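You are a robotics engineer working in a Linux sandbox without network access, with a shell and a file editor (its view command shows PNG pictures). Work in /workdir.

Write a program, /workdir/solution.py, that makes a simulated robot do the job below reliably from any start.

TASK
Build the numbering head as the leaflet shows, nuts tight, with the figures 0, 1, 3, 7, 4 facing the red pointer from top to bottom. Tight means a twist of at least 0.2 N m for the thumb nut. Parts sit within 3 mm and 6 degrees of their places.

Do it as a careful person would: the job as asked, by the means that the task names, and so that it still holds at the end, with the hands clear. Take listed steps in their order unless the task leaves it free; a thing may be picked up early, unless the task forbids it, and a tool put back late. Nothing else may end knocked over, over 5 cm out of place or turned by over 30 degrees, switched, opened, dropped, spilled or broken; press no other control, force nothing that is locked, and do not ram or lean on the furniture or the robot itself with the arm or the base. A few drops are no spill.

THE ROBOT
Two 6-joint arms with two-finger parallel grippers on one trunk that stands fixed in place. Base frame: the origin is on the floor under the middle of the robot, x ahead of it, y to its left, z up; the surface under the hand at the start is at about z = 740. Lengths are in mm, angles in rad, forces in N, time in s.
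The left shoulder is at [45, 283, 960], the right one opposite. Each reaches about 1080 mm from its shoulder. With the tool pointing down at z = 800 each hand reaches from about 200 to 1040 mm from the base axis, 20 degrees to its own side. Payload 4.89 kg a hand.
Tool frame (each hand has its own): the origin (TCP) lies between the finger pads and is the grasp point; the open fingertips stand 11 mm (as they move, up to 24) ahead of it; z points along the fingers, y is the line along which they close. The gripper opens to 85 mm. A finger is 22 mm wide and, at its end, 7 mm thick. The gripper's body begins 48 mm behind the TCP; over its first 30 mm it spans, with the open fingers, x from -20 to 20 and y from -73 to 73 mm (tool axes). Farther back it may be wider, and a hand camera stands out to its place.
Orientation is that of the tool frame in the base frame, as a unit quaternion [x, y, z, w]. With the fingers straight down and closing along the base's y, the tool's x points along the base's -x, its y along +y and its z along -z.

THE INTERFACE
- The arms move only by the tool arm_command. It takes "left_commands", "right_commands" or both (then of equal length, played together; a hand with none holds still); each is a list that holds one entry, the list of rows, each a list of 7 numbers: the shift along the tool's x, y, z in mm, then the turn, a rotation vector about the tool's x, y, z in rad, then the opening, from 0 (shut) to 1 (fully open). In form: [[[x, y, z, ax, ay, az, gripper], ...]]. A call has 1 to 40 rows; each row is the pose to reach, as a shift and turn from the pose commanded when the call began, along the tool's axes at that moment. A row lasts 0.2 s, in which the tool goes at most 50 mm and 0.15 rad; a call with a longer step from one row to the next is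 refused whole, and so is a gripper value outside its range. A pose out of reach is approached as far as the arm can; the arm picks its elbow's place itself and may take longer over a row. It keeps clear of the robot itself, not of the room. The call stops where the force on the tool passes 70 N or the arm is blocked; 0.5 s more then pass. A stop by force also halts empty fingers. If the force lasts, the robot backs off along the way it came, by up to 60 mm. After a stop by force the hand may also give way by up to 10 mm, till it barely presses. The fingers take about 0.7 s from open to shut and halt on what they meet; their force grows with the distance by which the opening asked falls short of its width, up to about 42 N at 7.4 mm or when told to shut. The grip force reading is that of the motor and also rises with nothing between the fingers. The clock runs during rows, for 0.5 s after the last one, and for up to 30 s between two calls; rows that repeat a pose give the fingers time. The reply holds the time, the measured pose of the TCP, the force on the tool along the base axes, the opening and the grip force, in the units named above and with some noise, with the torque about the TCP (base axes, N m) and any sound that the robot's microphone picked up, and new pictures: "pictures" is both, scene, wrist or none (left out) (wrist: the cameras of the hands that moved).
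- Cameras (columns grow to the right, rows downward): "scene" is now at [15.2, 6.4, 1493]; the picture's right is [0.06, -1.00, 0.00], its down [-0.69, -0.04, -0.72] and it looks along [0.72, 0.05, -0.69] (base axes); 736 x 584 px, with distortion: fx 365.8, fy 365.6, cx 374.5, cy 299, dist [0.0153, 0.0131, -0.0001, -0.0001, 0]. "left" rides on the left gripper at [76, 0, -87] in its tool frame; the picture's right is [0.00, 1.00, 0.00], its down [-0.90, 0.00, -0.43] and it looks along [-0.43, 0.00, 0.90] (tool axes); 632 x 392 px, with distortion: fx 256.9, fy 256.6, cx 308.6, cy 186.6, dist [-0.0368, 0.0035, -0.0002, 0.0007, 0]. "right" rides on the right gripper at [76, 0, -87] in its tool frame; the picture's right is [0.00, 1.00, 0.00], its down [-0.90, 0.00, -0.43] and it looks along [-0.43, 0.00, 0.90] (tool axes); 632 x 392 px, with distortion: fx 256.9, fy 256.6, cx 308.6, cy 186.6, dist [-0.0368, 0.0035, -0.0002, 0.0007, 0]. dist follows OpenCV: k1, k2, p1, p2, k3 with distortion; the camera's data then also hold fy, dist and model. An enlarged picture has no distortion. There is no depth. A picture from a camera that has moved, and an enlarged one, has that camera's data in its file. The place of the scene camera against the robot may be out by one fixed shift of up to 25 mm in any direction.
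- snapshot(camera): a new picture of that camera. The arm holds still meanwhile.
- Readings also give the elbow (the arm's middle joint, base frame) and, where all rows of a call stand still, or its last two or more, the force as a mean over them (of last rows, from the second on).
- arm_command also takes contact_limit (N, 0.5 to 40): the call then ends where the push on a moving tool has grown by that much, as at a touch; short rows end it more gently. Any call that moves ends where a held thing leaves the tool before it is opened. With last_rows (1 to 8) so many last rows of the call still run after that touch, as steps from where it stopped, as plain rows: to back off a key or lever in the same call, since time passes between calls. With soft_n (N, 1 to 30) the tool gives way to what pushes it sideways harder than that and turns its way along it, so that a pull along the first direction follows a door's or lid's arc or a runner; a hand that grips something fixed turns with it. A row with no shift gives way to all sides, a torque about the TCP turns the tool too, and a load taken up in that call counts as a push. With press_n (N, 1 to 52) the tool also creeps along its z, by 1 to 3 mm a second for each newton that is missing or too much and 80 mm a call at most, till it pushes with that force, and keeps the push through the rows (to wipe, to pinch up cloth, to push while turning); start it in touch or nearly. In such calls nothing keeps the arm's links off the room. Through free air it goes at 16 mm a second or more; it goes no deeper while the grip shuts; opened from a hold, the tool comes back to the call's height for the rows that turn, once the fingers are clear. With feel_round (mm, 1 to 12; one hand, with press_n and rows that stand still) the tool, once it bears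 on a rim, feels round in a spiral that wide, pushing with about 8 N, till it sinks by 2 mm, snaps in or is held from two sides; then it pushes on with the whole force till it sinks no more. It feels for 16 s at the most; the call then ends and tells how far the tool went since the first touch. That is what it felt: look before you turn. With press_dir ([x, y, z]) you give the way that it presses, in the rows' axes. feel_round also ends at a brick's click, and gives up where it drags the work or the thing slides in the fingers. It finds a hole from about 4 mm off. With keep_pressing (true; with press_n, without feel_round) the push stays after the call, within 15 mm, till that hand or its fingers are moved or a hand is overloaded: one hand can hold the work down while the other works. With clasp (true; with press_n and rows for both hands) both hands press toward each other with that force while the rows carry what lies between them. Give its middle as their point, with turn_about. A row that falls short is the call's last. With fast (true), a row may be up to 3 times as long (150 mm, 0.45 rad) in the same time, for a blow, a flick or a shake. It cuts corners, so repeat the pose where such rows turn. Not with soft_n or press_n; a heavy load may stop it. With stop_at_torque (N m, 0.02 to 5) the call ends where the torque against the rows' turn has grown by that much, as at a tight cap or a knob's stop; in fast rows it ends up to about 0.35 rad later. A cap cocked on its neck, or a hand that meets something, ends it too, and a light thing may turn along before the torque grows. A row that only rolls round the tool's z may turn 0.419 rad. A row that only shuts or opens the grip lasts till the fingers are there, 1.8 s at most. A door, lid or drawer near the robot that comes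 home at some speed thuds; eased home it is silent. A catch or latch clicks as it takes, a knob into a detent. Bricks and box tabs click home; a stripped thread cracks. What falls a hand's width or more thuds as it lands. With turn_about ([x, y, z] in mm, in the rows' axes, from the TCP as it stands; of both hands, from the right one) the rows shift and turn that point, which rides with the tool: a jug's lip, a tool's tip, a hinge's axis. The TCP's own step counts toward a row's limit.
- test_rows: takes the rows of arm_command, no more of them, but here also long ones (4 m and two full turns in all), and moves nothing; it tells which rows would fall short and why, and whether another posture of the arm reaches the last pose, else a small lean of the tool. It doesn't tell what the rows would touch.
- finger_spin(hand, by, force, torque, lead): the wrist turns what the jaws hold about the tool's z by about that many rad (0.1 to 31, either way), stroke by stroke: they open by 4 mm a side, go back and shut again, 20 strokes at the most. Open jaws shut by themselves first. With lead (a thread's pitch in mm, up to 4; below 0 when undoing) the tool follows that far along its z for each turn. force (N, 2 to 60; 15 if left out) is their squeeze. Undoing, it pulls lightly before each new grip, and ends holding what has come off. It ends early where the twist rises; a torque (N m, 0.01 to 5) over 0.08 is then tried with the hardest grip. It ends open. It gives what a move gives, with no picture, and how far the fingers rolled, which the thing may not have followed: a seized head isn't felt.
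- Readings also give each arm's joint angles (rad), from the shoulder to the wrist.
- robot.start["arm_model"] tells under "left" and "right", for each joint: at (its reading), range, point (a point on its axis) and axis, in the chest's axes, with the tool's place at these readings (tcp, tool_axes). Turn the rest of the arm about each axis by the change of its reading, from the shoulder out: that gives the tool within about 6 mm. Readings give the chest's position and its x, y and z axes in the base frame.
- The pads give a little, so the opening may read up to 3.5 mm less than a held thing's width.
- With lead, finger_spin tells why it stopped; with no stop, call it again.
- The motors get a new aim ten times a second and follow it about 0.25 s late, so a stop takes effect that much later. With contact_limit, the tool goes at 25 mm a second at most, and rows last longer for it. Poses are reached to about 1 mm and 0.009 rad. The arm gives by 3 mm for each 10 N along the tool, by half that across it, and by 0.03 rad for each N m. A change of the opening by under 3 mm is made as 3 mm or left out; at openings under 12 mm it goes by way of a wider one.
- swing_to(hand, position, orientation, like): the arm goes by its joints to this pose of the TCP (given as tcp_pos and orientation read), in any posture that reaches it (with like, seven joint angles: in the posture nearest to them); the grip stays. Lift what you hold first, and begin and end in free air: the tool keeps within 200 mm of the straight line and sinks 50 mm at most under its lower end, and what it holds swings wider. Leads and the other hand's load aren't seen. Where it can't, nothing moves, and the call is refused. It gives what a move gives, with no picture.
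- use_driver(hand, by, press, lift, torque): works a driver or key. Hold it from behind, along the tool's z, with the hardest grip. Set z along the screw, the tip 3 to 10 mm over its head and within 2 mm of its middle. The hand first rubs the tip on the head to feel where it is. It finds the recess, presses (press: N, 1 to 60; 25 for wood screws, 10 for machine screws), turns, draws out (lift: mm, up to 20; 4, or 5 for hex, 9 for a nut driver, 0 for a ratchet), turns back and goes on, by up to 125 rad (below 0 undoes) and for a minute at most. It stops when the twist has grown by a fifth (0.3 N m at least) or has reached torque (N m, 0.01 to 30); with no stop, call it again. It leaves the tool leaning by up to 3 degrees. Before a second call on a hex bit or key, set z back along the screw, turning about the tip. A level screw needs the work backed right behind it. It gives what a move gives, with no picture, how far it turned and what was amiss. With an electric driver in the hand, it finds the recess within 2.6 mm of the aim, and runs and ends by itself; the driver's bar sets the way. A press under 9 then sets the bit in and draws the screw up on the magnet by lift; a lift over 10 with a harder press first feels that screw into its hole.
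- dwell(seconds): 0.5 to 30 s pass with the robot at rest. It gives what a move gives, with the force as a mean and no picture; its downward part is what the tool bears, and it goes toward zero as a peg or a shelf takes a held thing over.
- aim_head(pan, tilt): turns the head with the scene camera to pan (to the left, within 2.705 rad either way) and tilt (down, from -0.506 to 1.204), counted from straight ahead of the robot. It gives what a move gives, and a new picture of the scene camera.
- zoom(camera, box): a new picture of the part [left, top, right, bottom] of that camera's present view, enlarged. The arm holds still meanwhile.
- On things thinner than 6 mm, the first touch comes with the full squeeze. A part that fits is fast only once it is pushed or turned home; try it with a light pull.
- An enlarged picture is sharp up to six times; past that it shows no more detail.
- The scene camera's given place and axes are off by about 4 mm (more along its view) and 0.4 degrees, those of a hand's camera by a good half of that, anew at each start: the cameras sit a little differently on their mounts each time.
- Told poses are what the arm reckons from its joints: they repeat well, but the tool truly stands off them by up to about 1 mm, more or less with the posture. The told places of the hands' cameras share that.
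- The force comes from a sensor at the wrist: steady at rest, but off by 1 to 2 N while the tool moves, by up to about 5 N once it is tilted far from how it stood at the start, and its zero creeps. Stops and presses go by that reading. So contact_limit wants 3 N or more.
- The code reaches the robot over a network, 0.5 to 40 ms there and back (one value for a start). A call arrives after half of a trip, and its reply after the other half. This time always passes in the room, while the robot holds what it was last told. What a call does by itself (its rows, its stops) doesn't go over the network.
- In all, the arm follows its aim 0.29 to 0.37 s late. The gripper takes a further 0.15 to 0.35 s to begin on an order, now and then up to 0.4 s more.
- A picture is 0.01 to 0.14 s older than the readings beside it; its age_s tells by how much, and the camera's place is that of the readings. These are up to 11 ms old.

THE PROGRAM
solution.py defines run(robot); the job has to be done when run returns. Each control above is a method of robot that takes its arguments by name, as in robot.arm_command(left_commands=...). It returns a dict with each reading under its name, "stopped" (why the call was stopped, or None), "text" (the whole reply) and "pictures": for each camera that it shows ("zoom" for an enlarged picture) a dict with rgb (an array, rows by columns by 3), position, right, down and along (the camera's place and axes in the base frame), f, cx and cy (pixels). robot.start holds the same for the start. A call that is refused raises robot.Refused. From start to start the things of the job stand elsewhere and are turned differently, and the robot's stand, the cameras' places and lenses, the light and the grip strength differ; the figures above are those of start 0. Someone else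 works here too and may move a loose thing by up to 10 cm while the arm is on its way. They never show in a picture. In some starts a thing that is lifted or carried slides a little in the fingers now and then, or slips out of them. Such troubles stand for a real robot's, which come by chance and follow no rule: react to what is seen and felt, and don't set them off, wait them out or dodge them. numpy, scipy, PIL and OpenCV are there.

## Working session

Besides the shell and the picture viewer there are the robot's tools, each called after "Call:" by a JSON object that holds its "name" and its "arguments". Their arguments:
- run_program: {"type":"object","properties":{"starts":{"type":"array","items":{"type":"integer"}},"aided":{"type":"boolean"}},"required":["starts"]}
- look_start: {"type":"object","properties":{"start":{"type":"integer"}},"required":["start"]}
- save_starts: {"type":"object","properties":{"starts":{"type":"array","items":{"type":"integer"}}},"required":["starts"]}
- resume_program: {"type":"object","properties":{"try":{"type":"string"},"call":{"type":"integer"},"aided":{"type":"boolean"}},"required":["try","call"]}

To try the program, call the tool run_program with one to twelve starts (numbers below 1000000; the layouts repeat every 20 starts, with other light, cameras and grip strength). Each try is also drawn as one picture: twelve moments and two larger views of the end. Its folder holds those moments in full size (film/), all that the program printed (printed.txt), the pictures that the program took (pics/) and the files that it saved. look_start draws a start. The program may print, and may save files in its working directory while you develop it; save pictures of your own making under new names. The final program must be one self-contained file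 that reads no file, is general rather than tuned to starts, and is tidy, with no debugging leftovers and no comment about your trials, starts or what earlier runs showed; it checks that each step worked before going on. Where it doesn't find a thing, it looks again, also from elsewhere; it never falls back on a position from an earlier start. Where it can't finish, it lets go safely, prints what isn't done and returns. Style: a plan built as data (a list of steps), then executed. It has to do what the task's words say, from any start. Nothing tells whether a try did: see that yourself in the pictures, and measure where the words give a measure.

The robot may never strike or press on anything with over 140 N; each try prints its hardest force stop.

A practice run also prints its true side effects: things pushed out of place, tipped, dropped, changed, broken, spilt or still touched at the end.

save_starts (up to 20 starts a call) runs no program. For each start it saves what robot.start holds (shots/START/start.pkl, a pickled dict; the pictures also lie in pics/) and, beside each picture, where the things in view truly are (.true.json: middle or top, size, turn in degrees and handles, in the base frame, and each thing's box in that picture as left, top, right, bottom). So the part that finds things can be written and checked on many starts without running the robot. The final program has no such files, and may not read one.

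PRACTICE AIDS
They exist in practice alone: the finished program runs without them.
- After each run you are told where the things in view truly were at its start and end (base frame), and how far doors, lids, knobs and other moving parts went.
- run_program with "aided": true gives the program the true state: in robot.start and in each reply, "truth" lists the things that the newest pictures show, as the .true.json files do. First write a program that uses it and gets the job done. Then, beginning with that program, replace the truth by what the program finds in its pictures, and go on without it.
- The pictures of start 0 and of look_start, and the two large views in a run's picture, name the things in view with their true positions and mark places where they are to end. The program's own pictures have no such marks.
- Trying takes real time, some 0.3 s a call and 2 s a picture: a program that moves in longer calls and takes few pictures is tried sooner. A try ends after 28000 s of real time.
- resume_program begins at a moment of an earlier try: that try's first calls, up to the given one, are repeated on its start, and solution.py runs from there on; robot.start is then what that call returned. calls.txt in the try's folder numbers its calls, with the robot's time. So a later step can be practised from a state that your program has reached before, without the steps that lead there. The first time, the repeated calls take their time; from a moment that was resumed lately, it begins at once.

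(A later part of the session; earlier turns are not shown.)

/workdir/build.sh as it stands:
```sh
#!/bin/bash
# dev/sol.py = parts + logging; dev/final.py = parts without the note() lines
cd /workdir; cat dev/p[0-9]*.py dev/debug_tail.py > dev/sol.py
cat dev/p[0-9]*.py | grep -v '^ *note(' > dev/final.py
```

```bash
cd /workdir; cat dev/p7_bench.py
```

```text
# ---------------------------------------------------------------- the workbench and what is on it

GOOD_FIT, CLEAR_FIT = 0.42, 0.62
ROUTE_GAP = 15.0
CARRY_Z = TABLE_Z + 38
ON_THE_TABLE = (5, 5, 2, 0.02, 0.02, 0.1)
ANYHOW = (5, 5, 2, 0.1, 0.1, 0.1)
BASE_ON_THE_TABLE = (5, 5, 1.5, 0.004, 0.004, 0.05)


@dataclass(frozen=True)
class Seat:
    """Where a part belongs: on which posts, how high over the plate, and with which figure in front."""
    shape: Shape
    posts: tuple
    level: float
    figure: int = 0

    def on(self, base):
        spot = base.place([np.mean([POSTS[post][0] for post in self.posts]), 0, BASE.height / 2 + POST_HEIGHT])
        return standing(self.shape, spot, PLATE_Z + self.level, base.yaw - self.figure * FIGURE_STEP)


def surroundings(thing, margin):
    """Points around a thing, for choosing a picture's box."""
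    return np.vstack([thing.corners() + margin * heading(angle) for angle in np.arange(4) * np.pi / 2])


def upright_pose(arm, spot, z):
    """The tool straight down over the spot, with its roll in the middle of its range."""
    pose = np.array([spot[0], spot[1], z, 0.0, 0.0])
    pose[3] = arm.posture(pose)[0]
    return pose


class Bench:
    """Keeps track of where things are, and moves the hands among them."""

    def __init__(self, robot):
        self.controls = Controls(robot)
        self.arms = [Arm(self.controls, side) for side in ("left", "right")]
        self.head, self.head_shift = None, np.zeros(3)
        self.map = self.table = self.leaflet = self.base = self.board = self.stand = None
        self.loose, self.filled = [], []

    def posts(self):
        return [Seat(POST, (post,), 0).on(self.base) for post in POSTS]

    def mounted(self):
        return [seat.on(self.base) for seat in self.filled]

    def assembly(self):
        return self.posts() + self.mounted()

    def holders(self):
        """The things that parts lie on, each before the one that it stands on."""
        things = [self.base]
        if self.board:
            things += [standing(RAIL, self.board.centre, TABLE_Z + BOARD.height, self.board.yaw), self.board]
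        if self.stand:
            things += [self.stand]
        return things

    def obstacles(self, near=None, leave_out=None):
        """Points on all things, or those near a place, in groups; leave_out is what the fingers are to meet."""
        def skin(things):
            return [thing.place(thing.shape.skin) for thing in things
                    if leave_out is None or thing.shape is not leave_out.shape
                    or norm(thing.centre - leave_out.centre) > 4]

        if self.base is None:
            return []
        peg = [standing(PEG, self.stand.centre, TABLE_Z + STAND.height)] if self.stand else []
        groups = skin([self.leaflet] + self.holders() + peg + self.loose) + [np.vstack(skin(self.assembly()))]
        if near is not None:
            groups = [points[norm((points - near)[:, :2], axis=1) < 110 + 2 * (points[:, 2] - TABLE_Z)]
                      for points in groups]
        return [points for points in groups if len(points)]

    def floor_under(self, point):
        return max([TABLE_Z] + [thing.top for thing in self.holders() + self.mounted() if thing.top < point[2]
                                and np.all(abs(thing.local(point))[:2] < thing.shape.outline.max(axis=0) + 3)])

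    def settled(self, thing, eye):
        """The thing moved along the line of sight to where something bears it."""
        sight = (thing.centre - eye) / (thing.centre - eye)[2]
        for floor in [holder.top for holder in self.holders()] + [TABLE_Z]:
            centre = thing.centre + sight * (floor - thing.bottom)
            if abs(self.floor_under(centre) - floor) < 2:
                break
        return levelled(Thing(thing.shape, centre, thing.axes))

    def likely(self, thing):
        """From 1 down to 0 for a loose part that would be on a post, in the air or sunk into what bears it."""
        if min(thing.distance(post) for post in self.posts()) < 10:
            return 0.0
        corners = thing.corners()
        lowest = thing.centre if thing.is_flat else corners[corners[:, 2].argmin()]
        floors = [self.floor_under(point) for point in (thing.centre, lowest + 3 * UP)] + [TABLE_Z] * (not thing.is_flat)
        return np.exp(-(max(0.0, min(abs(thing.bottom - floor) for floor in floors) - 2) / 4) ** 2)

    # Moving the hands.

    def ways(self, arm, start, goal):
        """Corner poses of ways to the goal: straight, then low over the table for a part, then over the posts."""
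        def over(pose, height):
            return shifted(pose, UP * max(0.0, height - underside(pose, arm.opening, arm.held)))

        back = (start - goal)[:3] * [1, 1, 0]
        if norm(back) < 40:
            yield [start, goal]
        for height in (CARRY_Z, CARRY_Z + 25) if arm.held is not None else ():
            for short in (0, 60, 110):
                if short < norm(back):
                    near = over(shifted(goal, short * unit(back)), height)
                    crossing = path_through([over(start, height), over(shifted(near, -500 * UP), height)])
                    yield [start, over(start, height), *(over(pose, height) for pose in crossing), near, goal]
        for extra, inward in ((20, 0), (20, 80), (80, 80), (80, 200), (170, 200)):
            up, down = over(start, TIP_Z + extra), over(goal, TIP_Z + extra)
            yield [start, up, arm.drawn_in(up, inward), arm.drawn_in(down, inward), down, goal]

    def route(self, arm, goal):
        """The first way that keeps well clear of everything, or else the one that comes nearest to that."""
        start, obstacles, tried = arm.pose, self.obstacles(), []

        def gaps(poses):
            return np.array([arm.gaps(pose, obstacles, arm.opening, arm.held).min() for pose in poses])

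        ends = gaps([start, goal])
        for way in self.ways(arm, start, goal):
            path = path_through([start] + [arm.drawn_in(pose) for pose in path_through(way)]) or [goal]
            from_ends = norm(np.array(path)[:, None, :3] - [start[:3], goal[:3]], axis=-1)
            wanted, found = np.minimum(ROUTE_GAP, np.min(ends + 0.15 * from_ends, axis=1)), gaps(path)
            if np.all(found > wanted - 1):
                return path
            if found.min() > min(*ends, 4) - 1:
                tried.append((np.min(found - wanted), path))
        if not tried:
            raise Trouble(f"no free way for the {arm.side} hand")
        return max(tried, key=lambda entry: entry[0])[1]

    def park(self, arm):
        if norm(arm.position - arm.home[:3]) > 10:
            arm.follow(self.route(arm, arm.home))

    def fly(self, arm, goal):
        for other in self.arms:
            if other is not arm:
                self.park(other)
        arm.follow(self.route(arm, arm.drawn_in(arm.unwound(goal))))

    # Looking with the head.

    def head_view(self, points):
        if self.head is None:
            self.head = self.controls.call("aim_head", pan=0.0, tilt=0.7)["pictures"]["scene"]
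        picture = self.controls.zoom("scene", View(self.head, self.head["position"] + self.head_shift), points)
        return View(picture, picture["position"] + self.head_shift)

    def head_views(self):
        for arm in self.arms:
            self.park(arm)
        return [self.head_view(np.array([[x, y, z] for x, z in ((540, TABLE_Z), (1180, TABLE_Z), (1000, 900))
                                         for y in (middle - 270, middle + 270)])) for middle in (-500, 0, 500)]

    def survey(self):
        """Finds all that is on the table with the head camera."""
        self.find_parts(self.find_fixtures())

    def find_fixtures(self):
        """Finds the table, the leaflet and the base with the head camera; returns its map."""
        table_map = TableMap(self.head_views())
        self.table, self.leaflet = table_map.table, table_map.leaflet()
        table_map.hide(self.leaflet.corners())
        self.find_base(table_map.base())
        return table_map

    def find_base(self, spot):
        rough = [standing(BASE, spot), standing(POST, spot, PLATE_Z)]
        view = self.head_view(np.vstack([surroundings(thing, 45) for thing in rough]))
        for thing in self.mounted():
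            view.hide(thing.corners() + (spot - self.base.centre) * [1, 1, 0])
        guesses = [standing(BASE, spot, yaw=yaw) for yaw in np.arange(48) * np.pi / 24]
        base, quality = measure(view, guesses, 25, (10, 10, 15, 0.005, 0.005, 0.1))
        if quality < GOOD_FIT:
            raise Trouble("the base isn't seen clearly")
        self.base = base

    def find_parts(self, table_map):
        for thing in self.assembly():
            table_map.hide(thing.corners())
        sightings = table_map.parts(self.base)
        self.find_holders([thing for thing, _ in sightings])
        seen = [self.settled(thing, eye) for thing, eye in sightings]
        self.loose = seen + [old for old in self.loose
                             if not table_map.shows(old) and all(old.distance(new) > 25 for new in seen)]
        self.map = table_map
        note("survey", self.base, self.leaflet, self.board, *self.loose)

    def find_holders(self, parts):
        """The rings' board lies under a row of them, the peg stand under the sleeve."""
        rings = [thing for thing in parts if thing.shape is RING]
        rows = [[ring for ring in rings if abs(np.cross(unit(b.centre - a.centre), ring.centre - a.centre)[2]) < 6]
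                for a, b in combinations(rings, 2)]
        row = sorted(max(rows, key=len, default=[]), key=lambda ring: ring.centre[0])
        if len(row) >= (5 if self.board else 3):
            middle = (row[0].centre + row[-1].centre) / 2
            self.board = standing(BOARD, middle, yaw=bearing(row[-1].centre - row[0].centre))
        for thing in parts:
            if thing.shape is RING and self.board:
                thing.axes = self.board.axes
            if thing.shape is SLEEVE and self.stand is None:
                self.stand = standing(STAND, thing.centre)

    # Looking with the hands.

    def sweep(self):
        """Looks for the parts from both hands, from many places over the table."""
        views = []
        for arm in self.arms:
            for x, y in ((680, 450), (680, 250), (680, 60), (830, 60), (830, 250), (830, 450)):
                self.fly(arm, np.array([x, arm.sign * y, 980, 0, 0]))
                views.append(arm.view(GRID[self.table] + TABLE_Z * UP))
        table_map = TableMap(views, self.table)
        table_map.hide(surroundings(self.leaflet, 8))
        self.find_parts(table_map)

    def find_fallen(self, shape):
        """Looks closely for a part wherever its colour is unaccounted for, and all round the posts."""
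        for thing in self.loose:
            self.map.hide(surroundings(thing, 5))
        spots = [(spot, None) for spot in self.map.patches(shape.colour)]
        spots += [(self.base.place([x, y, 0]), self.base.yaw + bearing([-x, -y])) for x in (-35, 30) for y in (-30, 30)]
        for spot, yaw in spots:
            arm = min(self.arms, key=lambda arm: norm(arm.shoulder - spot))
            pose = upright_pose(arm, spot, TIP_Z + 45)
            if yaw is not None:
                pose[3] += np.clip(wrap(yaw - pose[3]), -2.7, 2.7)
            arm.set_opening(FULL_OPENING)
            self.fly(arm, pose)
            found = self.look_at(arm, standing(shape, spot), 35)
            if found and found.shape is shape:
                return

    def base_view(self, arm, margin):
        view = arm.view(np.vstack([surroundings(thing, margin) for thing in [self.base] + self.posts()]))
        for thing in self.mounted():
            view.hide(thing.corners())
        return view

    def look_at_base(self, arm, span=8):
        guesses = [standing(BASE, self.base.centre, yaw=self.base.yaw + more) for more in (0, -span / 150, span / 150)]
        base, quality = measure(self.base_view(arm, span), guesses, span, BASE_ON_THE_TABLE)
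        note("base", base, quality)
        if quality < GOOD_FIT:
            raise Trouble("the base isn't where it was")
        self.base = base

    def line_up_cameras(self):
        """Finds how far each camera sits off its told place, from views of the base."""
        from_head = self.base
        for arm in sorted(self.arms, key=lambda arm: norm(arm.shoulder - from_head.centre)):
            rows, tips = [], []
            for offset in (0.0, -1.4, 1.4):
                pose = arm.drawn_in(np.array([*self.base.centre[:2], TIP_Z + 50, 0, 0]))
                pose[3] = arm.posture(pose)[0] + offset
                self.fly(arm, pose)
                span, turns = (40, range(4)) if self.base is from_head else (10, range(1))
                guesses = [standing(BASE, self.base.centre, yaw=self.base.yaw + k * np.pi / 2) for k in turns]
                base, quality = measure(self.base_view(arm, span), guesses, span, (5, 5, 4, 0.006, 0.006, 0.05))
                note("calibration", base, quality)
                if quality > GOOD_FIT:
                    self.base = base
                    rows.append(np.hstack([np.eye(3)[:, :2], arm.axes]))
                    tips.append(base.place([-13, 0, BASE.height / 2 + POST_HEIGHT]) - TIP_Z * UP)
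            if len(rows) < 2:
                raise Trouble(f"the {arm.side} hand's camera doesn't see the base")
            error = np.linalg.lstsq(np.vstack(rows), np.concatenate(tips), rcond=None)[0][2:]
            note("eye error", error)
            arm.eye = arm.eye - error
            self.base.centre = self.base.centre - rows[-1][:, 2:] @ error
        self.head_shift = self.head_shift + self.base.centre - from_head.centre
        note("head shift", self.head_shift)

    def look_at(self, arm, thing, span):
        """Measures a loose part near where it was last seen, whichever way it lies; None if it isn't there."""
        others = [other for other in self.loose if other is not thing]
        floors = {self.floor_under(thing.centre + out * span * heading(angle) + 200 * UP)
                  for angle in np.arange(8) * np.pi / 4 for out in (0, 0.7)}
        kinds = [(shape, floor) for shape in ((RING, NUT) if thing.shape in (RING, NUT) else (thing.shape,))
                 for floor in floors]
        turns = {DISC: (0, -0.21, 0.21), CHEEK: (0, -0.1, 0.1)}.get(thing.shape, (0,))
        guesses = [thing] + [lying(shape, thing.centre, floor, turn(more * UP) @ thing.axes)
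                             for shape, floor in kinds for more in turns]
        view = arm.view(np.vstack([surroundings(guess, span + 3) for guess in guesses]))
        for other in self.assembly() + [other for other in others if other.distance(thing) > 25]:
            view.hide(other.corners() + UP)
        found, quality = measure(view, guesses, span, ON_THE_TABLE if thing.is_flat else ANYHOW, likely=self.likely)
        if quality < CLEAR_FIT:
            guesses = [lying(shape, thing.centre, floor, axes) for shape, floor in kinds for axes in ways_to_lie(shape)]
            fallen, its_quality = measure(view, guesses, span, ANYHOW, likely=self.likely)
            note("plain", found, quality, "any", fallen, its_quality)
            if its_quality - 0.04 > quality:
                found, quality = fallen, its_quality - 0.04
        found = levelled(figures_on_top(view, found) if found.shape is DISC else found)
        note("part", found, quality, view)
        self.loose = others
        if quality < GOOD_FIT:
            return None
        if found.shape is RING and self.board and found.is_flat and abs(found.bottom - RAIL_Z) < 3:
            aside = self.board.local(found.centre)[1]
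            self.board.centre = self.board.place([0, aside if abs(aside) < 15 else 0, 0])
        self.loose = [other for other in others if other.distance(found) > 12] + [found]
        return found

    def look_in_hand(self, arm):
        """Measures how the part sits between the fingers."""
        expected = arm.from_tool(arm.held)
        view = arm.view(surroundings(expected, 10), past_gripper=False)
        guesses = [Thing(expected.shape, expected.centre, turn(lean * arm.axes[:, 1]) @ expected.axes)
                   for lean in (0, -0.12, 0.12)]
        found, quality = measure(view, guesses, 6, (3, 0.5, 2, 0.005, 0.1, 0.01), arm.axes, arm.axes.T[::2])
        note("held", arm.to_tool(found), quality, arm.held)
        if quality < GOOD_FIT:
            raise Trouble(f"the {expected.shape.name} isn't seen in the fingers")
        arm.held = arm.to_tool(found)

    def look_at_seat(self, arm, seat, span=3):
        """The part that is at its seat, or up to span over or under it; None if there is none."""
        expected = seat.on(self.base)
        view = arm.view(surroundings(expected, 10))
        turns = np.arange(-1, 2) * 0.21 if seat.shape is DISC else [0]
        guesses = [Thing(seat.shape, expected.centre + rise * UP, turn(more * UP) @ expected.axes)
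                   for more in turns for rise in np.arange(0, span, 2.0)]
        found, quality = measure(view, guesses, 0.1, (0.4, 0.4, 3, 0.02, 0.02, 0.1))
        note("seat", found, quality, expected)
        if quality < GOOD_FIT:
            return None
        return read_disc(view, found) if seat.shape is DISC else found
```

```bash
cd /workdir; cat dev/p8_plan.py; cat dev/debug_tail.py dev/resume_tail.py dev/brief.py
```

```text
# ---------------------------------------------------------------- choosing grasps

TILTS, MOST_TILT = np.arange(-5, 6) * np.pi / 20, 0.87
GRIPS = {RING: (0, 6), DISC: (0, 7), NUT: (2, 7), CHEEK: (0, 4), SLEEVE: (30, 20), POST: (0, 12)}
LEAST_GAP, WIDE_GAP = 1.5, 12.0
ENGAGED_Z = 840.0
DETOUR = 40.0


@dataclass
class Grasp:
    arm: Arm
    pose: np.ndarray
    opening: float
    direct: bool = True


def crowding(gaps):
    """A price for coming near to things."""
    return np.inf if gaps.min() < LEAST_GAP else np.sum(np.maximum(WIDE_GAP - gaps, 0) ** 2) / WIDE_GAP


def grip_yaws(part):
    """The tool's yaws at which the part can be gripped and then tilted upright.

    A disc that lies on its face is taken by its corners, so that it will stand on a side half way.
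    """
    if not part.is_flat and part.shape is not CHEEK:
        return bearing(part.axes[:, 2]) + np.array([0, np.pi])
    count = part.shape.faces or 24
    return part.yaw + np.arange(count) * 2 * np.pi / count + (np.pi / 2 if part.shape is DISC and part.lean < 1 else 0)


def grip_poses(bench, part, yaw):
    """Poses that put the pads on the part as far as the floor allows, or less; each with its price."""
    (level, deepest), width = GRIPS[part.shape], part.shape.width
    middle = part.place([0, 0, level * abs(part.axes[2, 2])])
    floor = max(bench.floor_under(middle + sign * (width / 2 + 4) * heading(yaw + np.pi / 2)) for sign in (1, -1))
    room = middle[2] - floor - 1.8
    for tilt in TILTS:
        cos, sin = np.cos(tilt), abs(np.sin(tilt))
        inset = min(PAD_HALF_WIDTH, max(room / (cos + sin), PAD_HALF_WIDTH - 25 * sin))
        depth, aside = min(deepest, (room - inset * sin) / cos), np.sign(tilt) * (PAD_HALF_WIDTH - inset)
        pose = np.array([*middle, yaw, tilt])
        for price, x, z in [(0, aside, depth)] + [(20, x, min(depth, 2)) for x in (-8, aside, 8)]:
            if z >= 0 and (PAD_HALF_WIDTH - np.sign(tilt) * x) * sin + z * cos < room + 0.1:
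                price += 15 * abs(tilt) + 2 * max(0.0, 3 - z)
                yield price, shifted(pose, -tool_axes(pose) @ [x, 0, fingertip(width) - z])


def grasps(bench, part):
    """Ways to grip the part that are within reach, the plainest first, each with its price."""
    poses = [entry for yaw in grip_yaws(part) for entry in grip_poses(bench, part, yaw)]
    found = []
    for arm in bench.arms:
        now = arm.pose
        for price, pose in poses:
            turned = np.hypot(wrap(pose[3] - now[3]), pose[4] - now[4])
            found.append((price + 0.5 * turned + 3 * (turned > 0.1) + norm(pose[:3] - now[:3]) / 150, arm, pose))
    for price, arm, pose in sorted(found, key=lambda entry: entry[0]):
        if arm.reaches(pose) and arm.reaches(shifted(pose, 40 * UP)):
            yield price, arm, arm.unwound(pose)


def choose_grasp(bench, part, price_after):
    """The best grasp; price_after(arm, pose) rates what has to follow it."""
    obstacles, best, least = bench.obstacles(part.centre, leave_out=part), None, np.inf
    for price, arm, pose in grasps(bench, part):
        if price >= least:
            break
        shut = arm.gaps(pose, obstacles, part.shape.width)
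        options = []
        for play, dearer in ((18, 0), (10, 3)) if price + crowding(shut) < least else ():
            opening = part.shape.width + play
            gaps = [shut] + [arm.gaps(shifted(pose, rise * UP), obstacles, opening) for rise in (0, 20, 40)]
            options.append((price + dearer + crowding(np.min(gaps, axis=0)), opening))
        total, opening = min(options, default=(np.inf, 0))
        if total < least and total + (after := price_after(arm, pose)) < least:
            least, best = total + after, Grasp(arm, pose, opening, after < DETOUR)
    if best is None:
        raise Trouble(f"no way to grip the {part.shape.name}")
    return best


def resting_tilt(held):
    """The tilt at which the held part can be put down, and the quarter turns it then is from upright."""
    tilt = np.arctan2(-held.axes[0, 2], -held.axes[2, 2])
    if not held.shape.one_way_up:
        tilt = wrap(2 * tilt) / 2
    quarters = np.ceil((abs(tilt) - MOST_TILT) / (np.pi / 2))
    return tilt - np.sign(tilt) * quarters * np.pi / 2, int(quarters)


def put_poses(arm, held, target, yaw, any_way=False):
    """Poses that bring the held part to the target, those nearest to that yaw first."""
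    tilt = resting_tilt(held)[0]
    if any_way or not held.shape.faces:
        yaws = yaw + np.arange(16) * np.pi / 8
    else:
        first = target.yaw - bearing(tool_axes([0, 0, 0, 0, tilt]) @ held.axes[:, 0])
        yaws = [first] if held.shape is DISC else [first, first + np.pi]
    poses = [np.array([0, 0, 0, turned, tilt]) for turned in yaws]
    poses = [arm.unwound(shifted(pose, target.centre - tool_axes(pose) @ held.centre)) for pose in poses]
    return sorted(poses, key=lambda pose: abs(pose[3] - yaw))


def choose_put(arm, held, poses, yaw, obstacles, stations):
    """The price of the best of the poses, and that pose; the hand has to be free at its stations(pose)."""
    best, least = None, np.inf
    for pose in poses:
        price, on_the_way = 0.5 * abs(pose[3] - yaw), stations(pose)
        if price < least and all(map(arm.reaches, on_the_way)):
            gaps = [arm.gaps(station, obstacles, held.shape.width + 12) for station in on_the_way]
            price += crowding(np.min(gaps + [arm.gaps(on_the_way[0], obstacles, held.shape.width)], axis=0))
            if price < least:
                best, least = pose, price
    return least, best


def choose_threading(bench, arm, held, seat, yaw, obstacles):
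    """The price and pose of the best way to bring the held part down the post to its seat."""
    if resting_tilt(held)[1]:
        return np.inf, None
    target = seat.on(bench.base)
    rises = np.linspace(max(0.0, ENGAGED_Z - target.bottom), TIP_Z + 15 - target.bottom, 3)
    price, pose = choose_put(arm, held, put_poses(arm, held, target, yaw), yaw, obstacles,
                             lambda pose: [shifted(pose, rise * UP) for rise in rises])
    if pose is not None and seat.shape is DISC:
        price += 0.4 * (lowest_free(arm, pose, DISC.width, obstacles, rises[0], step=8)[2] - pose[2])
    return price, pose


def lowest_free(arm, pose, width, obstacles, rise, step=2):
    """The pose raised, by rise at most, so that the hand is free there and all the way up."""
    while rise > 0:
        lower = shifted(pose, max(0.0, rise - step) * UP)
        if not arm.reaches(lower) or min(arm.gaps(lower, obstacles, w).min() for w in (width, width + 12)) < 2.7:
            break
        rise = max(0.0, rise - step)
    return shifted(pose, rise * UP)


def free_spots(bench):
    """Empty places on the table, the roomiest and easiest to reach for both hands first."""
    free = bench.table.astype(np.uint8)
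    cells = np.round((np.vstack(bench.obstacles()) - GRID[0, 0])[:, :2] / CELL).astype(int)
    free[tuple(np.clip(cells, 0, np.array(free.shape) - 1).T)] = 0
    room = (cv2.distanceTransform(free, cv2.DIST_L2, 5) * CELL)[::12, ::12]
    spots = GRID[::12, ::12]
    beyond = sum(np.maximum(norm((spots - arm.shoulder)[..., :2], axis=-1) - 860, 0) for arm in bench.arms)
    price = 0.3 * beyond - np.minimum(room, 100) + 0.02 * norm(spots - bench.base.centre * [1, 1, 0], axis=-1)
    return spots[room > 55][np.argsort(price[room > 55])]


def choose_rest(bench, arm):
    """A pose that puts the held part on a free place of the table, from where it can be taken on."""
    held, (tilt, quarters) = arm.held, resting_tilt(arm.held)
    level = np.array([*-tool_axes([0, 0, 0, 0, tilt]) @ held.centre, 0, tilt])
    height = TABLE_Z - min(underside(level, arm.opening, held), underside(level, arm.opening) - 2)
    choices = []
    for spot in free_spots(bench)[:100]:
        target = Thing(held.shape, spot + height * UP)

        def stations(pose):
            mirrored = [*(pose[:3] + 2 * (target.centre - pose[:3]) * [1, 1, 0] + 5 * UP), pose[3], -pose[4]]
            return [pose, shifted(pose, 40 * UP)] + [np.array(mirrored)] * bool(quarters)

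        poses = put_poses(arm, held, target, arm.pose[3], any_way=True)
        price, pose = choose_put(arm, held, poses, arm.pose[3], bench.obstacles(spot), stations)
        if pose is not None:
            choices.append((price + 0.5 * len(choices), pose))
        if len(choices) == 6:
            break
    if not choices:
        raise Trouble(f"no free place for the {held.shape.name}")
    return min(choices, key=lambda entry: entry[0])[1]




# ---- development logging
np.set_printoptions(precision=2, suppress=True, linewidth=250)
_D = dict(calls=0, robot=None, t=0, n=0)
_call0, _measure0 = Controls.call, measure
def _call(self, control, **a):
    _D['calls'] += 1
    r = _call0(self, control, **a)
    _D['t'] = r.get('t', _D['t'])
    if r.get('stopped'): note('stopped', control, r['stopped'][:70])
    snd = [l for l in r['text'].split('\n') if 'sound' in l or 'microphone' in l]
    if snd: note('SOUND', snd)
    return r
Controls.call = _call
def measure(view, guesses, span, slack, *a, **k):
    thing, q = _measure0(view, guesses, span, slack, *a, **k)
    _D['last'] = (view, thing, q)
    return thing, q
def _fmt(x):
    if isinstance(x, Thing):
        return '%s%s y%.1f a%s' % (x.shape.name.split()[-1], x.centre.round(2), np.degrees(x.yaw), np.degrees(x.axes[:2, 2]).round(1))
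    if isinstance(x, float): return '%.2f' % x
    if isinstance(x, str) and '\n' in x:
        return str([l for l in x.split('\n') if not l.startswith(('left_', 'right_', 'chest', 'head', 't:')) and 'joints allow' not in l])
    return str(x)
def note(*a):
    if isinstance(a[-1], View):
        _D['last'] = (a[-1], a[1], a[2]); a = a[:-1]
        if a[2] < 0.65 or not a[1].is_flat or a[1].lean > 1:
            import pickle
            v = _D['last'][0]
            pickle.dump(dict(rgb=v.rgb, eye=v.eye, axes=v.axes, f=v.f, middle=v.middle, cover=v.cover.astype(np.float16), name=a[1].shape.name, centre=a[1].centre, taxes=a[1].axes), open('view_%03d.pkl' % _D['calls'], 'wb'))
    with open('log.txt', 'a') as f: f.write('%d t%.0f ' % (_D['calls'], _D['t']) + ' '.join(map(_fmt, a)) + '\n')
    if a[0] in ('base', 'calibration', 'part', 'held', 'seat') and 'last' in _D:
        view, thing, q = _D['last']
        im = view.rgb.copy(); im[view.cover > 0] = (im[view.cover > 0] * 0.7 + np.array([0, 0, 70])).astype(np.uint8)
        pts, px, _ = seen_edges(view, thing)
        for p in px[view.shows(pts)]: cv2.circle(im, (int(round(p[0] * 16)), int(round(p[1] * 16))), 12, (255, 0, 255), -1, cv2.LINE_AA, 4)
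        cv2.putText(im, '%d %s %.2f' % (_D['calls'], a[0], q), (3, 380), 0, 0.7, (255, 255, 0), 2)
        cv2.imwrite('fit_%03d_%s.jpg' % (_D['calls'], a[0]), im[..., ::-1])


# ---- resuming in the middle: the first SKIP steps of the plan count as done
def run(robot):
    import pickle
    first = pickle.load(open('/workdir/shots/%d/start.pkl' % START, 'rb'))
    class R:
        start = first
        Refused = robot.Refused
        def __getattr__(self, n): return getattr(robot, n)
    job, plan = Job(R()), make_plan()
    b = job.bench
    b.controls.call('dwell', seconds=0.5)
    for arm in b.arms:
        arm.asked_opening = max(40., arm.opening); arm.play(np.zeros((2, 6)))
        if arm.position[2] < 950: arm.rise(950 - arm.position[2])
    b.find_fixtures()
    for step in plan[:SKIP]:
        if step.seat: b.filled = [o for o in b.filled if (o.shape, o.posts) != (NUT, step.seat.posts) or step.seat.shape is not NUT] + [step.seat]
    job.look_round()
    for step in plan[SKIP:STOP]:
        note("STEP", step.words)
        if not carry_out(job, step): print('FAILED', step.words); break
    job.clear_hands()
import sys,re,glob
for d in sys.argv[1:]:
    print('==',d); cur=None; out=[]
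    for l in open(d+'/log.txt'):
        w=l.split()
        if len(w)<3: continue
        k=w[2]; n=lambda: [float(x) for x in re.findall(r'-?\d+\.\d*',l.split(k,1)[1])]
        if k=='STEP': out.append('\n%s %s %s:'%(w[0],w[1],' '.join(w[3:]).replace('put on the ','').replace('figure ','')[:14]))
        elif k=='grasp': g=n(); last='%s(%.1f,%.2f)%s'%(w[3][0].upper(),g[3],g[4],'' if w[-1]=='True' else '*')
        elif k=='part': out.append('p%s'%w[-1][1:])
        elif k=='plain': out.append('ANY')
        elif k=='grip': g=n(); out.append('%s g%.1f f%.0f'%(last if 'last' in dir() else '',g[3],g[6]))
        elif k=='held':
            a=re.findall(r'\[([^\]]*)\]',l); c1,a1,c0,a0=[[float(x) for x in s.split()] for s in a]; q=re.search(r'\] (\d\.\d+) ',l).group(1)
            out.append('h%s d%.1f/%.1f/%.0f'%(q[1:],c1[0]-c0[0],c1[2]-c0[2],a1[0]-a0[0]))
        elif k=='lowered': g=n(); out.append('drop%.0f'%g[3])
        elif k=='felt': out.append('FELT%.0f'%n()[2])
        elif k=='seat':
            a=re.findall(r'\[([^\]]*)\]',l); c1,a1,c0,a0=[[float(x) for x in s.split()] for s in a]; q=re.search(r'\] (\d\.\d+) ',l).group(1); y=[float(x) for x in re.findall(r' y(-?\d+\.\d)',l)]
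            out.append('s%s z%.1f'%(q[1:],c1[2]-c0[2])+(' y%.1f'%((y[0]-y[1]+18)%36-18) if 'disc' in l else ''))
        elif k=='base': 
            if float(w[-1])<0.65: out.append('b%s'%w[-1][1:])
        elif k=='TROUBLE': out.append('<<%s %s>>'%(w[0],' '.join(w[3:])[:60]))
        elif k=='SOUND': out.append('SOUND')
        elif k=='rest': out.append('REST')
        elif k=='spin': out.append('spin%s'%re.search(r'rolled: (\d+)',l).group(1))
    print(' '.join(out))
```

```bash
cd /workdir; cat dev/p9_job.py
```

```text
# ---------------------------------------------------------------- the work

COUNTS = {RING: 5, DISC: 5, SLEEVE: 1, CHEEK: 1, NUT: 2}
THREAD_PITCH = 1.25
NUT_TORQUE = 0.3
NUT_RUN = 6.6
SPIN_Z = TIP_Z + 42
PLACE_TOLERANCE, TURN_TOLERANCE = 2.0, np.radians(3)


class Job:
    def __init__(self, robot):
        self.bench = Bench(robot)
        self.lined_up = False

    # The steps of the plan.

    def look_round(self):
        if not self.lined_up:
            self.bench.find_fixtures()
            self.bench.line_up_cameras()
            self.lined_up = True
        self.bench.survey()

    def bring_base_near(self):
        """Draws the base in by a post, if no hand could stand upright over both of them."""
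        bench = self.bench
        for _ in range(3):
            arm, beyond = max((self.nearest_arm(post) for post in bench.posts()), key=lambda entry: entry[1])
            if beyond < -3:
                return
            shift = self.free_shift(bearing(arm.shoulder - bench.base.centre), beyond + 12)
            post = min(bench.posts(), key=lambda post: norm(post.centre - arm.shoulder))
            grasp = choose_grasp(bench, post, lambda arm, pose: 0.0)
            arm = grasp.arm
            arm.set_opening(grasp.opening)
            bench.fly(arm, shifted(grasp.pose, 75 * UP))
            before = bench.base
            bench.look_at_base(arm)
            pose = shifted(grasp.pose, bench.base.centre - before.centre)
            self.grip(arm, post, pose)
            arm.touch(shifted(pose, shift), force=35)
            arm.held = None
            arm.set_opening(grasp.opening)
            bench.base.centre = bench.base.centre + (arm.position - pose[:3]) * [1, 1, 0]
            self.withdraw(arm)
            bench.look_at_base(arm, span=15)
        raise Trouble("the base is out of reach")

    def mount(self, seat, again):
        """Brings a part to its seat, and sees that it is there."""
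        part = self.inspect(seat) if again else None
        if part is None:
            arm = self.fetch(seat)
            self.thread(arm, seat)
            part = self.inspect(seat, arm)
        for _ in range(3):
            if part is None:
                raise Trouble(f"the {seat.shape.name} isn't on its post")
            if self.is_seated(part, seat):
                self.bench.filled.append(seat)
                return
            part = self.inspect(seat, self.reseat(part, seat))
        raise Trouble(f"the {seat.shape.name} doesn't sit right")

    def tighten(self, seat):
        """Screws down the nut that rests on the seat's post, till it takes the torque."""
        bench = self.bench
        arm, beyond = self.nearest_arm(seat.on(bench.base))
        if beyond > 0:
            raise Trouble("the nut is out of reach")
        arm.set_opening(NUT.width + 12)
        bench.fly(arm, upright_pose(arm, seat.on(bench.base).centre, SPIN_Z))
        bench.look_at_base(arm)
        nut = bench.look_at_seat(arm, seat, NUT_RUN + 4)
        if nut is None:
            raise Trouble("no nut is seen on the post")
        reach_down = fingertip(NUT.width)
        if arm.touch(upright_pose(arm, seat.on(bench.base).centre, nut.bottom + NUT.foot + reach_down)):
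            raise Trouble("something is in the way of the fingers")
        tight = False
        while not tight and (room := arm.position[2] - reach_down - PLATE_Z - seat.level - 1.5) > 0.3:
            reply = bench.controls.call("finger_spin", hand=arm.side, lead=THREAD_PITCH, torque=NUT_TORQUE,
                                        by=min(16.0, 2 * np.pi * room / THREAD_PITCH))
            note("spin", arm.position, reply["text"])
            tight = "rose to the torque" in reply["text"]
            if reply["stopped"] and not tight:
                break
        self.withdraw(arm)
        bench.look_at_base(arm)
        nut = bench.look_at_seat(arm, seat, NUT_RUN + 4)
        if not tight or nut is None or not self.is_seated(nut, seat):
            raise Trouble("the nut isn't tight on the cheek")
        bench.filled = [other for other in bench.filled if (other.shape, other.posts) != (NUT, seat.posts)] + [seat]

    def clear_hands(self):
        for arm in self.bench.arms:
            if arm.held is not None:
                self.set_down(arm)
            if norm(arm.position - arm.home[:3]) > 10:
                arm.set_opening(max(arm.asked_opening, 40.0))
                self.bench.park(arm)

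    # Taking, threading and putting down.

    def nearest_arm(self, thing):
        """The arm that can best stand upright over the thing, and by how much it falls short of that."""
        return min(((arm, arm.shortfall(upright_pose(arm, thing.centre, SPIN_Z))) for arm in self.bench.arms),
                   key=lambda entry: entry[1])

    def free_shift(self, direction, length):
        """A shift of the base by that length in about that direction that keeps it off the other things."""
        bench = self.bench
        others = np.vstack([thing.place(thing.shape.skin) for thing in bench.loose + bench.holders()[1:]])
        half = BASE.outline.max(axis=0)

        def gap(shift):
            return norm(np.maximum(abs(bench.base.local(others - shift))[:, :2] - half, 0), axis=1).min()

        shifts = [length / np.cos(aside) * heading(direction + aside) for aside in (0, 0.35, -0.35, 0.7, -0.7)]
        return max(shifts, key=lambda shift: min(gap(shift), WIDE_GAP))

    def next_part(self, shape):
        """The part to take next; while one of its kind is missing, that one is searched for first."""
        bench = self.bench
        wanted = COUNTS[shape] - sum(seat.shape is shape for seat in bench.filled)
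        find_fallen = partial(bench.find_fallen, shape)
        for look_again in (bench.survey, find_fallen, bench.sweep, find_fallen):
            if sum(thing.shape is shape for thing in bench.loose) < wanted:
                look_again()
        parts = [thing for thing in bench.loose if thing.shape is shape]
        if not parts:
            raise Trouble(f"no {shape.name} is found")
        return min(parts, key=lambda thing: (thing.distance(bench.base) > 90, thing.centre[0]))

    def fetch(self, seat):
        """Takes up a part so that it can go to the seat, putting it down and taking it anew if need be."""
        part = self.next_part(seat.shape)
        for _ in range(5):
            grasp = self.take(part, seat)
            if grasp.direct:
                return grasp.arm
            part = self.set_down(grasp.arm)
        raise Trouble(f"no way to bring the {seat.shape.name} to its post")

    def take(self, part, seat):
        bench = self.bench

        def price_after(arm, pose):
            held = in_tool(part, pose)
            quarters = resting_tilt(held)[1]
            if quarters or (part.shape is DISC and part.lean > 1):
                return DETOUR * (1 + 2 * quarters)
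            return min(DETOUR, choose_threading(bench, arm, held, seat, pose[3], round_base)[0])

        for looks in range(7):
            round_base = bench.obstacles(bench.base.centre, leave_out=part)
            grasp = choose_grasp(bench, part, price_after)
            arm, way = grasp.arm, grasp.pose - grasp.arm.pose
            note("grasp", arm.side, grasp.pose, grasp.opening, grasp.direct)
            arm.set_opening(grasp.opening)
            if looks >= 2 and norm(way[:2]) < 2.5 and norm(way[3:]) < 0.1:
                self.grip(arm, part, grasp.pose)
                bench.loose.remove(part)
                arm.rise(27)
                return grasp
            clear = part.top + 8 - underside(grasp.pose, grasp.opening)
            bench.fly(arm, shifted(grasp.pose, (clear if looks else clear + 50) * UP))
            part = bench.look_at(arm, part, 6 if looks else 20)
            if part is None or part.shape is not seat.shape:
                raise Trouble(f"the {seat.shape.name} isn't where it was")
        raise Trouble(f"the {part.shape.name} doesn't keep still")

    def grip(self, arm, part, pose):
        if arm.touch(pose):
            arm.rise(30)
            raise Trouble(f"something is in the way at the {part.shape.name}")
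        opening = arm.asked_opening
        arm.set_opening(0.0)
        note("grip", arm.position - pose[:3], arm.opening, arm.reading("ft_force"))
        if not -4 < arm.opening - part.shape.width < 2.5:
            arm.set_opening(opening)
            arm.rise(30)
            raise Trouble(f"the {part.shape.name} isn't between the pads")
        arm.held = arm.to_tool(part)
        arm.held.centre[1] = 0.0

    def release(self, arm):
        width, arm.held = arm.held.shape.width, None
        arm.set_opening(width + 12)
        self.withdraw(arm)

    def withdraw(self, arm):
        arm.rise(max(10.0, TIP_Z + 15 - underside(arm.pose, arm.opening, arm.held)))

    def threading_pose(self, arm, seat):
        bench = self.bench
        _, pose = choose_threading(bench, arm, arm.held, seat, arm.pose[3], bench.obstacles(bench.base.centre))
        if pose is None:
            raise Trouble(f"the {seat.shape.name} can't go to its post as it is held")
        return pose

    def thread(self, arm, seat):
        """Lowers the held part over its post and lets it go as far down as the hand can get."""
        bench, over_tip = self.bench, TIP_Z - PLATE_Z - seat.level
        for attempt in range(3):
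            pose = self.threading_pose(arm, seat)
            bench.fly(arm, shifted(pose, (over_tip + 25) * UP + 30 * heading(pose[3])))
            bench.look_at_base(arm)
            bench.look_in_hand(arm)
            pose = self.threading_pose(arm, seat)
            bench.fly(arm, shifted(pose, (over_tip + 20) * UP))
            arm.go(shifted(pose, (over_tip + 6) * UP))
            note("over", arm.position - pose[:3])
            if self.lower(arm, pose, seat, feel_tip=attempt > 0):
                return self.release(arm)
            self.withdraw(arm)
        raise Trouble(f"the {seat.shape.name} doesn't go over its post")

    def lower(self, arm, pose, seat, feel_tip):
        """Lowers the part towards the pose, feeling its way where it is held up; tells whether it got through."""
        seat_z = PLATE_Z + seat.level
        goal = lowest_free(arm, pose, seat.shape.width, self.bench.obstacles(pose[:3]), max(0.0, ENGAGED_Z - seat_z))
        through = max(seat_z, ENGAGED_Z) + 3
        for _ in range(2):
            arm.touch(np.array([*arm.position[:2], goal[2] - 3 * (seat.shape is NUT), *goal[3:]]))
            level = seat_z + arm.position[2] - pose[2]
            note("lowered", level, arm.position - pose[:3], arm.reading("ft_force"))
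            if level < through or (level > TIP_Z - 4 and not feel_tip):
                return level < through
            arm.play(np.zeros((1, 6)), press_n=8, feel_round=3 if level > TIP_Z - 4 else 2,
                     press_dir=[float(value) for value in -UP @ arm.axes])
            note("felt", arm.position - pose[:3], arm.controls.readings["stopped"])
            if seat_z + arm.position[2] - pose[2] < through:
                if arm.position[2] < goal[2] - 1:
                    arm.go(shifted(arm.pose, (goal[2] - arm.position[2]) * UP))
                return True
        return False

    def set_down(self, arm):
        """Puts the held part on a free place of the table; returns it."""
        bench, held = self.bench, arm.held
        pose = choose_rest(bench, arm)
        note("rest", pose)
        bench.fly(arm, shifted(pose, 20 * UP))
        arm.touch(shifted(pose, -0.5 * UP))
        put = arm.from_tool(held)
        bench.loose.append(levelled(lying(held.shape, put.centre, TABLE_Z, put.axes)))
        arm.held = None
        arm.set_opening(held.shape.width + 12)
        arm.rise(bench.loose[-1].top + 15 - underside(arm.pose, arm.opening))
        return bench.loose[-1]

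    # Checking and correcting.

    def inspect(self, seat, arm=None):
        """The part that is on the seat's post and not yet counted, or None."""
        bench = self.bench
        for aside in ([None] if arm else []) + [1.0, -1.0]:
            if aside is not None:
                arm, _ = self.nearest_arm(seat.on(bench.base))
                pose = upright_pose(arm, seat.on(bench.base).centre, SPIN_Z)
                arm.set_opening(70.0)
                bench.fly(arm, pose + [0, 0, 0, aside, 0])
            bench.look_at_base(arm)
            part = (bench.look_at_seat(arm, seat)
                    or bench.look_at_seat(arm, seat, TIP_Z - PLATE_Z - seat.level))
            if part:
                return part
        return None

    def is_seated(self, part, seat):
        target = seat.on(self.bench.base)
        turned = abs(wrap(part.yaw - target.yaw)) if seat.shape is DISC else 0.0
        return abs(part.centre[2] - target.centre[2]) < PLACE_TOLERANCE and turned < TURN_TOLERANCE

    def reseat(self, part, seat):
        """Takes a part that is on its post once more, turns it right and lowers it; returns the arm."""
        bench, target = self.bench, seat.on(self.bench.base)
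        rise = part.centre[2] - target.centre[2]
        part = standing(part.shape, target.centre, target.bottom + rise, part.yaw)

        def price_after(arm, pose):
            held = in_tool(part, pose)
            return choose_put(arm, held, put_poses(arm, held, target, pose[3]), pose[3], bench.obstacles(target.centre),
                              lambda put: [shifted(put, max(rise, 0) * UP)])[0]

        grasp = choose_grasp(bench, part, price_after)
        if not grasp.direct:
            raise Trouble(f"the {seat.shape.name} can't be turned where it is")
        arm = grasp.arm
        arm.set_opening(grasp.opening)
        bench.fly(arm, shifted(grasp.pose, (TIP_Z + 15 - underside(grasp.pose, grasp.opening)) * UP))
        bench.look_at_base(arm)
        moved = seat.on(bench.base).centre - target.centre
        self.grip(arm, Thing(part.shape, part.centre + moved, part.axes), shifted(grasp.pose, moved))
        start = arm.pose
        pose = put_poses(arm, arm.held, seat.on(bench.base), start[3])[0]
        arm.follow([shifted(step, part.centre + moved + UP - step[:3] - tool_axes(step) @ arm.held.centre)
                    for step in line(start, np.array([*start[:3], *pose[3:]]))])
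        if rise > PLACE_TOLERANCE:
            self.lower(arm, pose, seat, feel_tip=True)
        self.release(arm)
        return arm


# ---------------------------------------------------------------- the plan

FIGURES_FROM_THE_TOP = (0, 1, 3, 7, 4)
ATTEMPTS = 7


@dataclass
class Step:
    words: str
    action: str
    seat: Seat = None


def make_plan():
    """The leaflet's steps, in its order."""
    plan = [Step("find the base and the parts", "look_round"), Step("bring the base within reach", "bring_base_near")]
    level = 0.0
    for figure in reversed(FIGURES_FROM_THE_TOP):
        plan.append(Step(f"put on the ring under figure {figure}", "mount", Seat(RING, ("front",), level)))
        level += RING.height
        plan.append(Step(f"put on the disc with figure {figure}", "mount", Seat(DISC, ("front",), level, figure)))
        level += DISC.height
    plan.append(Step("put on the sleeve", "mount", Seat(SLEEVE, ("rear",), 0.0)))
    plan.append(Step("put on the top cheek", "mount", Seat(CHEEK, ("front", "rear"), level)))
    level += CHEEK.height
    for post in ("rear", "front"):
        plan.append(Step(f"put on the {post} nut", "mount", Seat(NUT, (post,), level + NUT_RUN)))
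        plan.append(Step(f"tighten the {post} nut", "tighten", Seat(NUT, (post,), level)))
    return plan + [Step("take the hands away", "clear_hands")]


def carry_out(job, step):
    """Tries a step till it has worked, with a fresh look at the table after each mishap."""
    for attempt in range(ATTEMPTS):
        try:
            if attempt:
                job.clear_hands()
                job.look_round()
            if step.action == "mount":
                job.mount(step.seat, again=attempt > 0)
            else:
                getattr(job, step.action)(*[step.seat] * bool(step.seat))
            return True
        except Trouble as trouble:
            print(f"{step.words}: {trouble}")
            note("TROUBLE", trouble)
    return False


def run(robot):
    job, plan = Job(robot), make_plan()
    for done, step in enumerate(plan):
        note("STEP", step.words)
        if not carry_out(job, step):
            carry_out(job, plan[-1])
            print("Not done:", "; ".join(left.words for left in plan[done:-1]))
            return
    print("The numbering head is built and both nuts are tight.")
```

```bash
cd /workdir; ./build.sh; cp dev/sol.py solution.py; ls runs | tail -20; ls shots; ls shots/15 shots/15/pics; cat dev/dbg.py; ls runs/014_start24 | head -50
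```

```text
008_start3
008_start4
008_start5
008_start6
009_start14
009_start15
009_start18
009_start3
009_start5
009_start6
009_start7
010_start0
011_start0
012_start0
013_start0
014_start21
014_start22
014_start24
014_start26
015_start24
0
1
10
1003
11
12
13
14
15
16
17
18
19
2
20
23
3
4
43
5
6
7
8
9
shots/15:
pics
start.pkl

shots/15/pics:
000_left.json
000_left.png
000_left.true.json
000_right.json
000_right.png
000_right.true.json
000_scene.json
000_scene.png
000_scene.true.json
import sys; sys.path.insert(0,'/workdir/dev')
from tools import *
import sol
from sol import *
def overlay(view,things,scale=1,text=''):
    im=view.rgb.copy(); im[view.cover>0]=(im[view.cover>0]*0.7+np.array([0,0,70])).astype(np.uint8)
    im=cv2.resize(im,None,fx=scale,fy=scale,interpolation=cv2.INTER_CUBIC)
    for t in things:
        _,px,_=seen_edges(view,t)
        for p in px: cv2.circle(im,tuple(np.round(((p+.5)*scale-.5)*16).astype(int).clip(-1e6,1e6).astype(int)),12,(255,0,255),-1,cv2.LINE_AA,4)
    cv2.putText(im,text,(3,14),0,0.5,(255,255,0),1)
    return im
def sheet(ims,cols,out='/tmp/a.png',sc=1):
    h=max(i.shape[0] for i in ims); w=max(i.shape[1] for i in ims)
    S=np.zeros((h*((len(ims)+cols-1)//cols),w*cols,3),np.uint8)
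    for k,i in enumerate(ims): S[k//cols*h:k//cols*h+i.shape[0],k%cols*w:k%cols*w+i.shape[1]]=i
    if sc!=1: S=cv2.resize(S,None,fx=sc,fy=sc,interpolation=cv2.INTER_AREA)
    Image.fromarray(S).save(out)
def desc(t): return '%s c=%s yaw=%.2f axis=%s'%(t.shape.name,t.centre.round(2),np.degrees(t.yaw),np.degrees(t.axes[:2,2]).round(2))

def loadview(path):
    d=pickle.load(open(path,'rb'))
    v=View(dict(rgb=d['rgb'],f=d['f'],cx=d['middle'][0],cy=d['middle'][1]),d['eye'],d['axes']); v.cover=d['cover'].astype(np.float32)
    shape={s.name:s for s in (RING,NUT,DISC,SLEEVE,CHEEK)}[d['name']]
    return v,Thing(shape,d['centre'],d['taxes'])
calls.txt
film
film.png
fit_009_calibration.jpg
fit_011_calibration.jpg
fit_013_calibration.jpg
fit_016_calibration.jpg
fit_018_calibration.jpg
fit_020_calibration.jpg
fit_028_part.jpg
fit_030_part.jpg
fit_035_base.jpg
fit_036_held.jpg
fit_042_base.jpg
fit_043_seat.jpg
fit_047_part.jpg
fit_049_part.jpg
fit_054_base.jpg
fit_055_held.jpg
fit_061_base.jpg
fit_062_seat.jpg
fit_066_part.jpg
fit_068_part.jpg
fit_073_base.jpg
fit_074_held.jpg
fit_080_base.jpg
fit_081_seat.jpg
fit_085_part.jpg
fit_094_base.jpg
fit_095_seat.jpg
fit_096_seat.jpg
fit_098_base.jpg
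fit_099_seat.jpg
fit_100_seat.jpg
fit_103_part.jpg
fit_111_base.jpg
fit_112_seat.jpg
fit_113_seat.jpg
fit_115_base.jpg
fit_116_seat.jpg
fit_117_seat.jpg
fit_120_part.jpg
fit_128_base.jpg
fit_129_seat.jpg
fit_130_seat.jpg
fit_132_base.jpg
fit_133_seat.jpg
fit_134_seat.jpg
fit_137_part.jpg
fit_146_base.jpg
```

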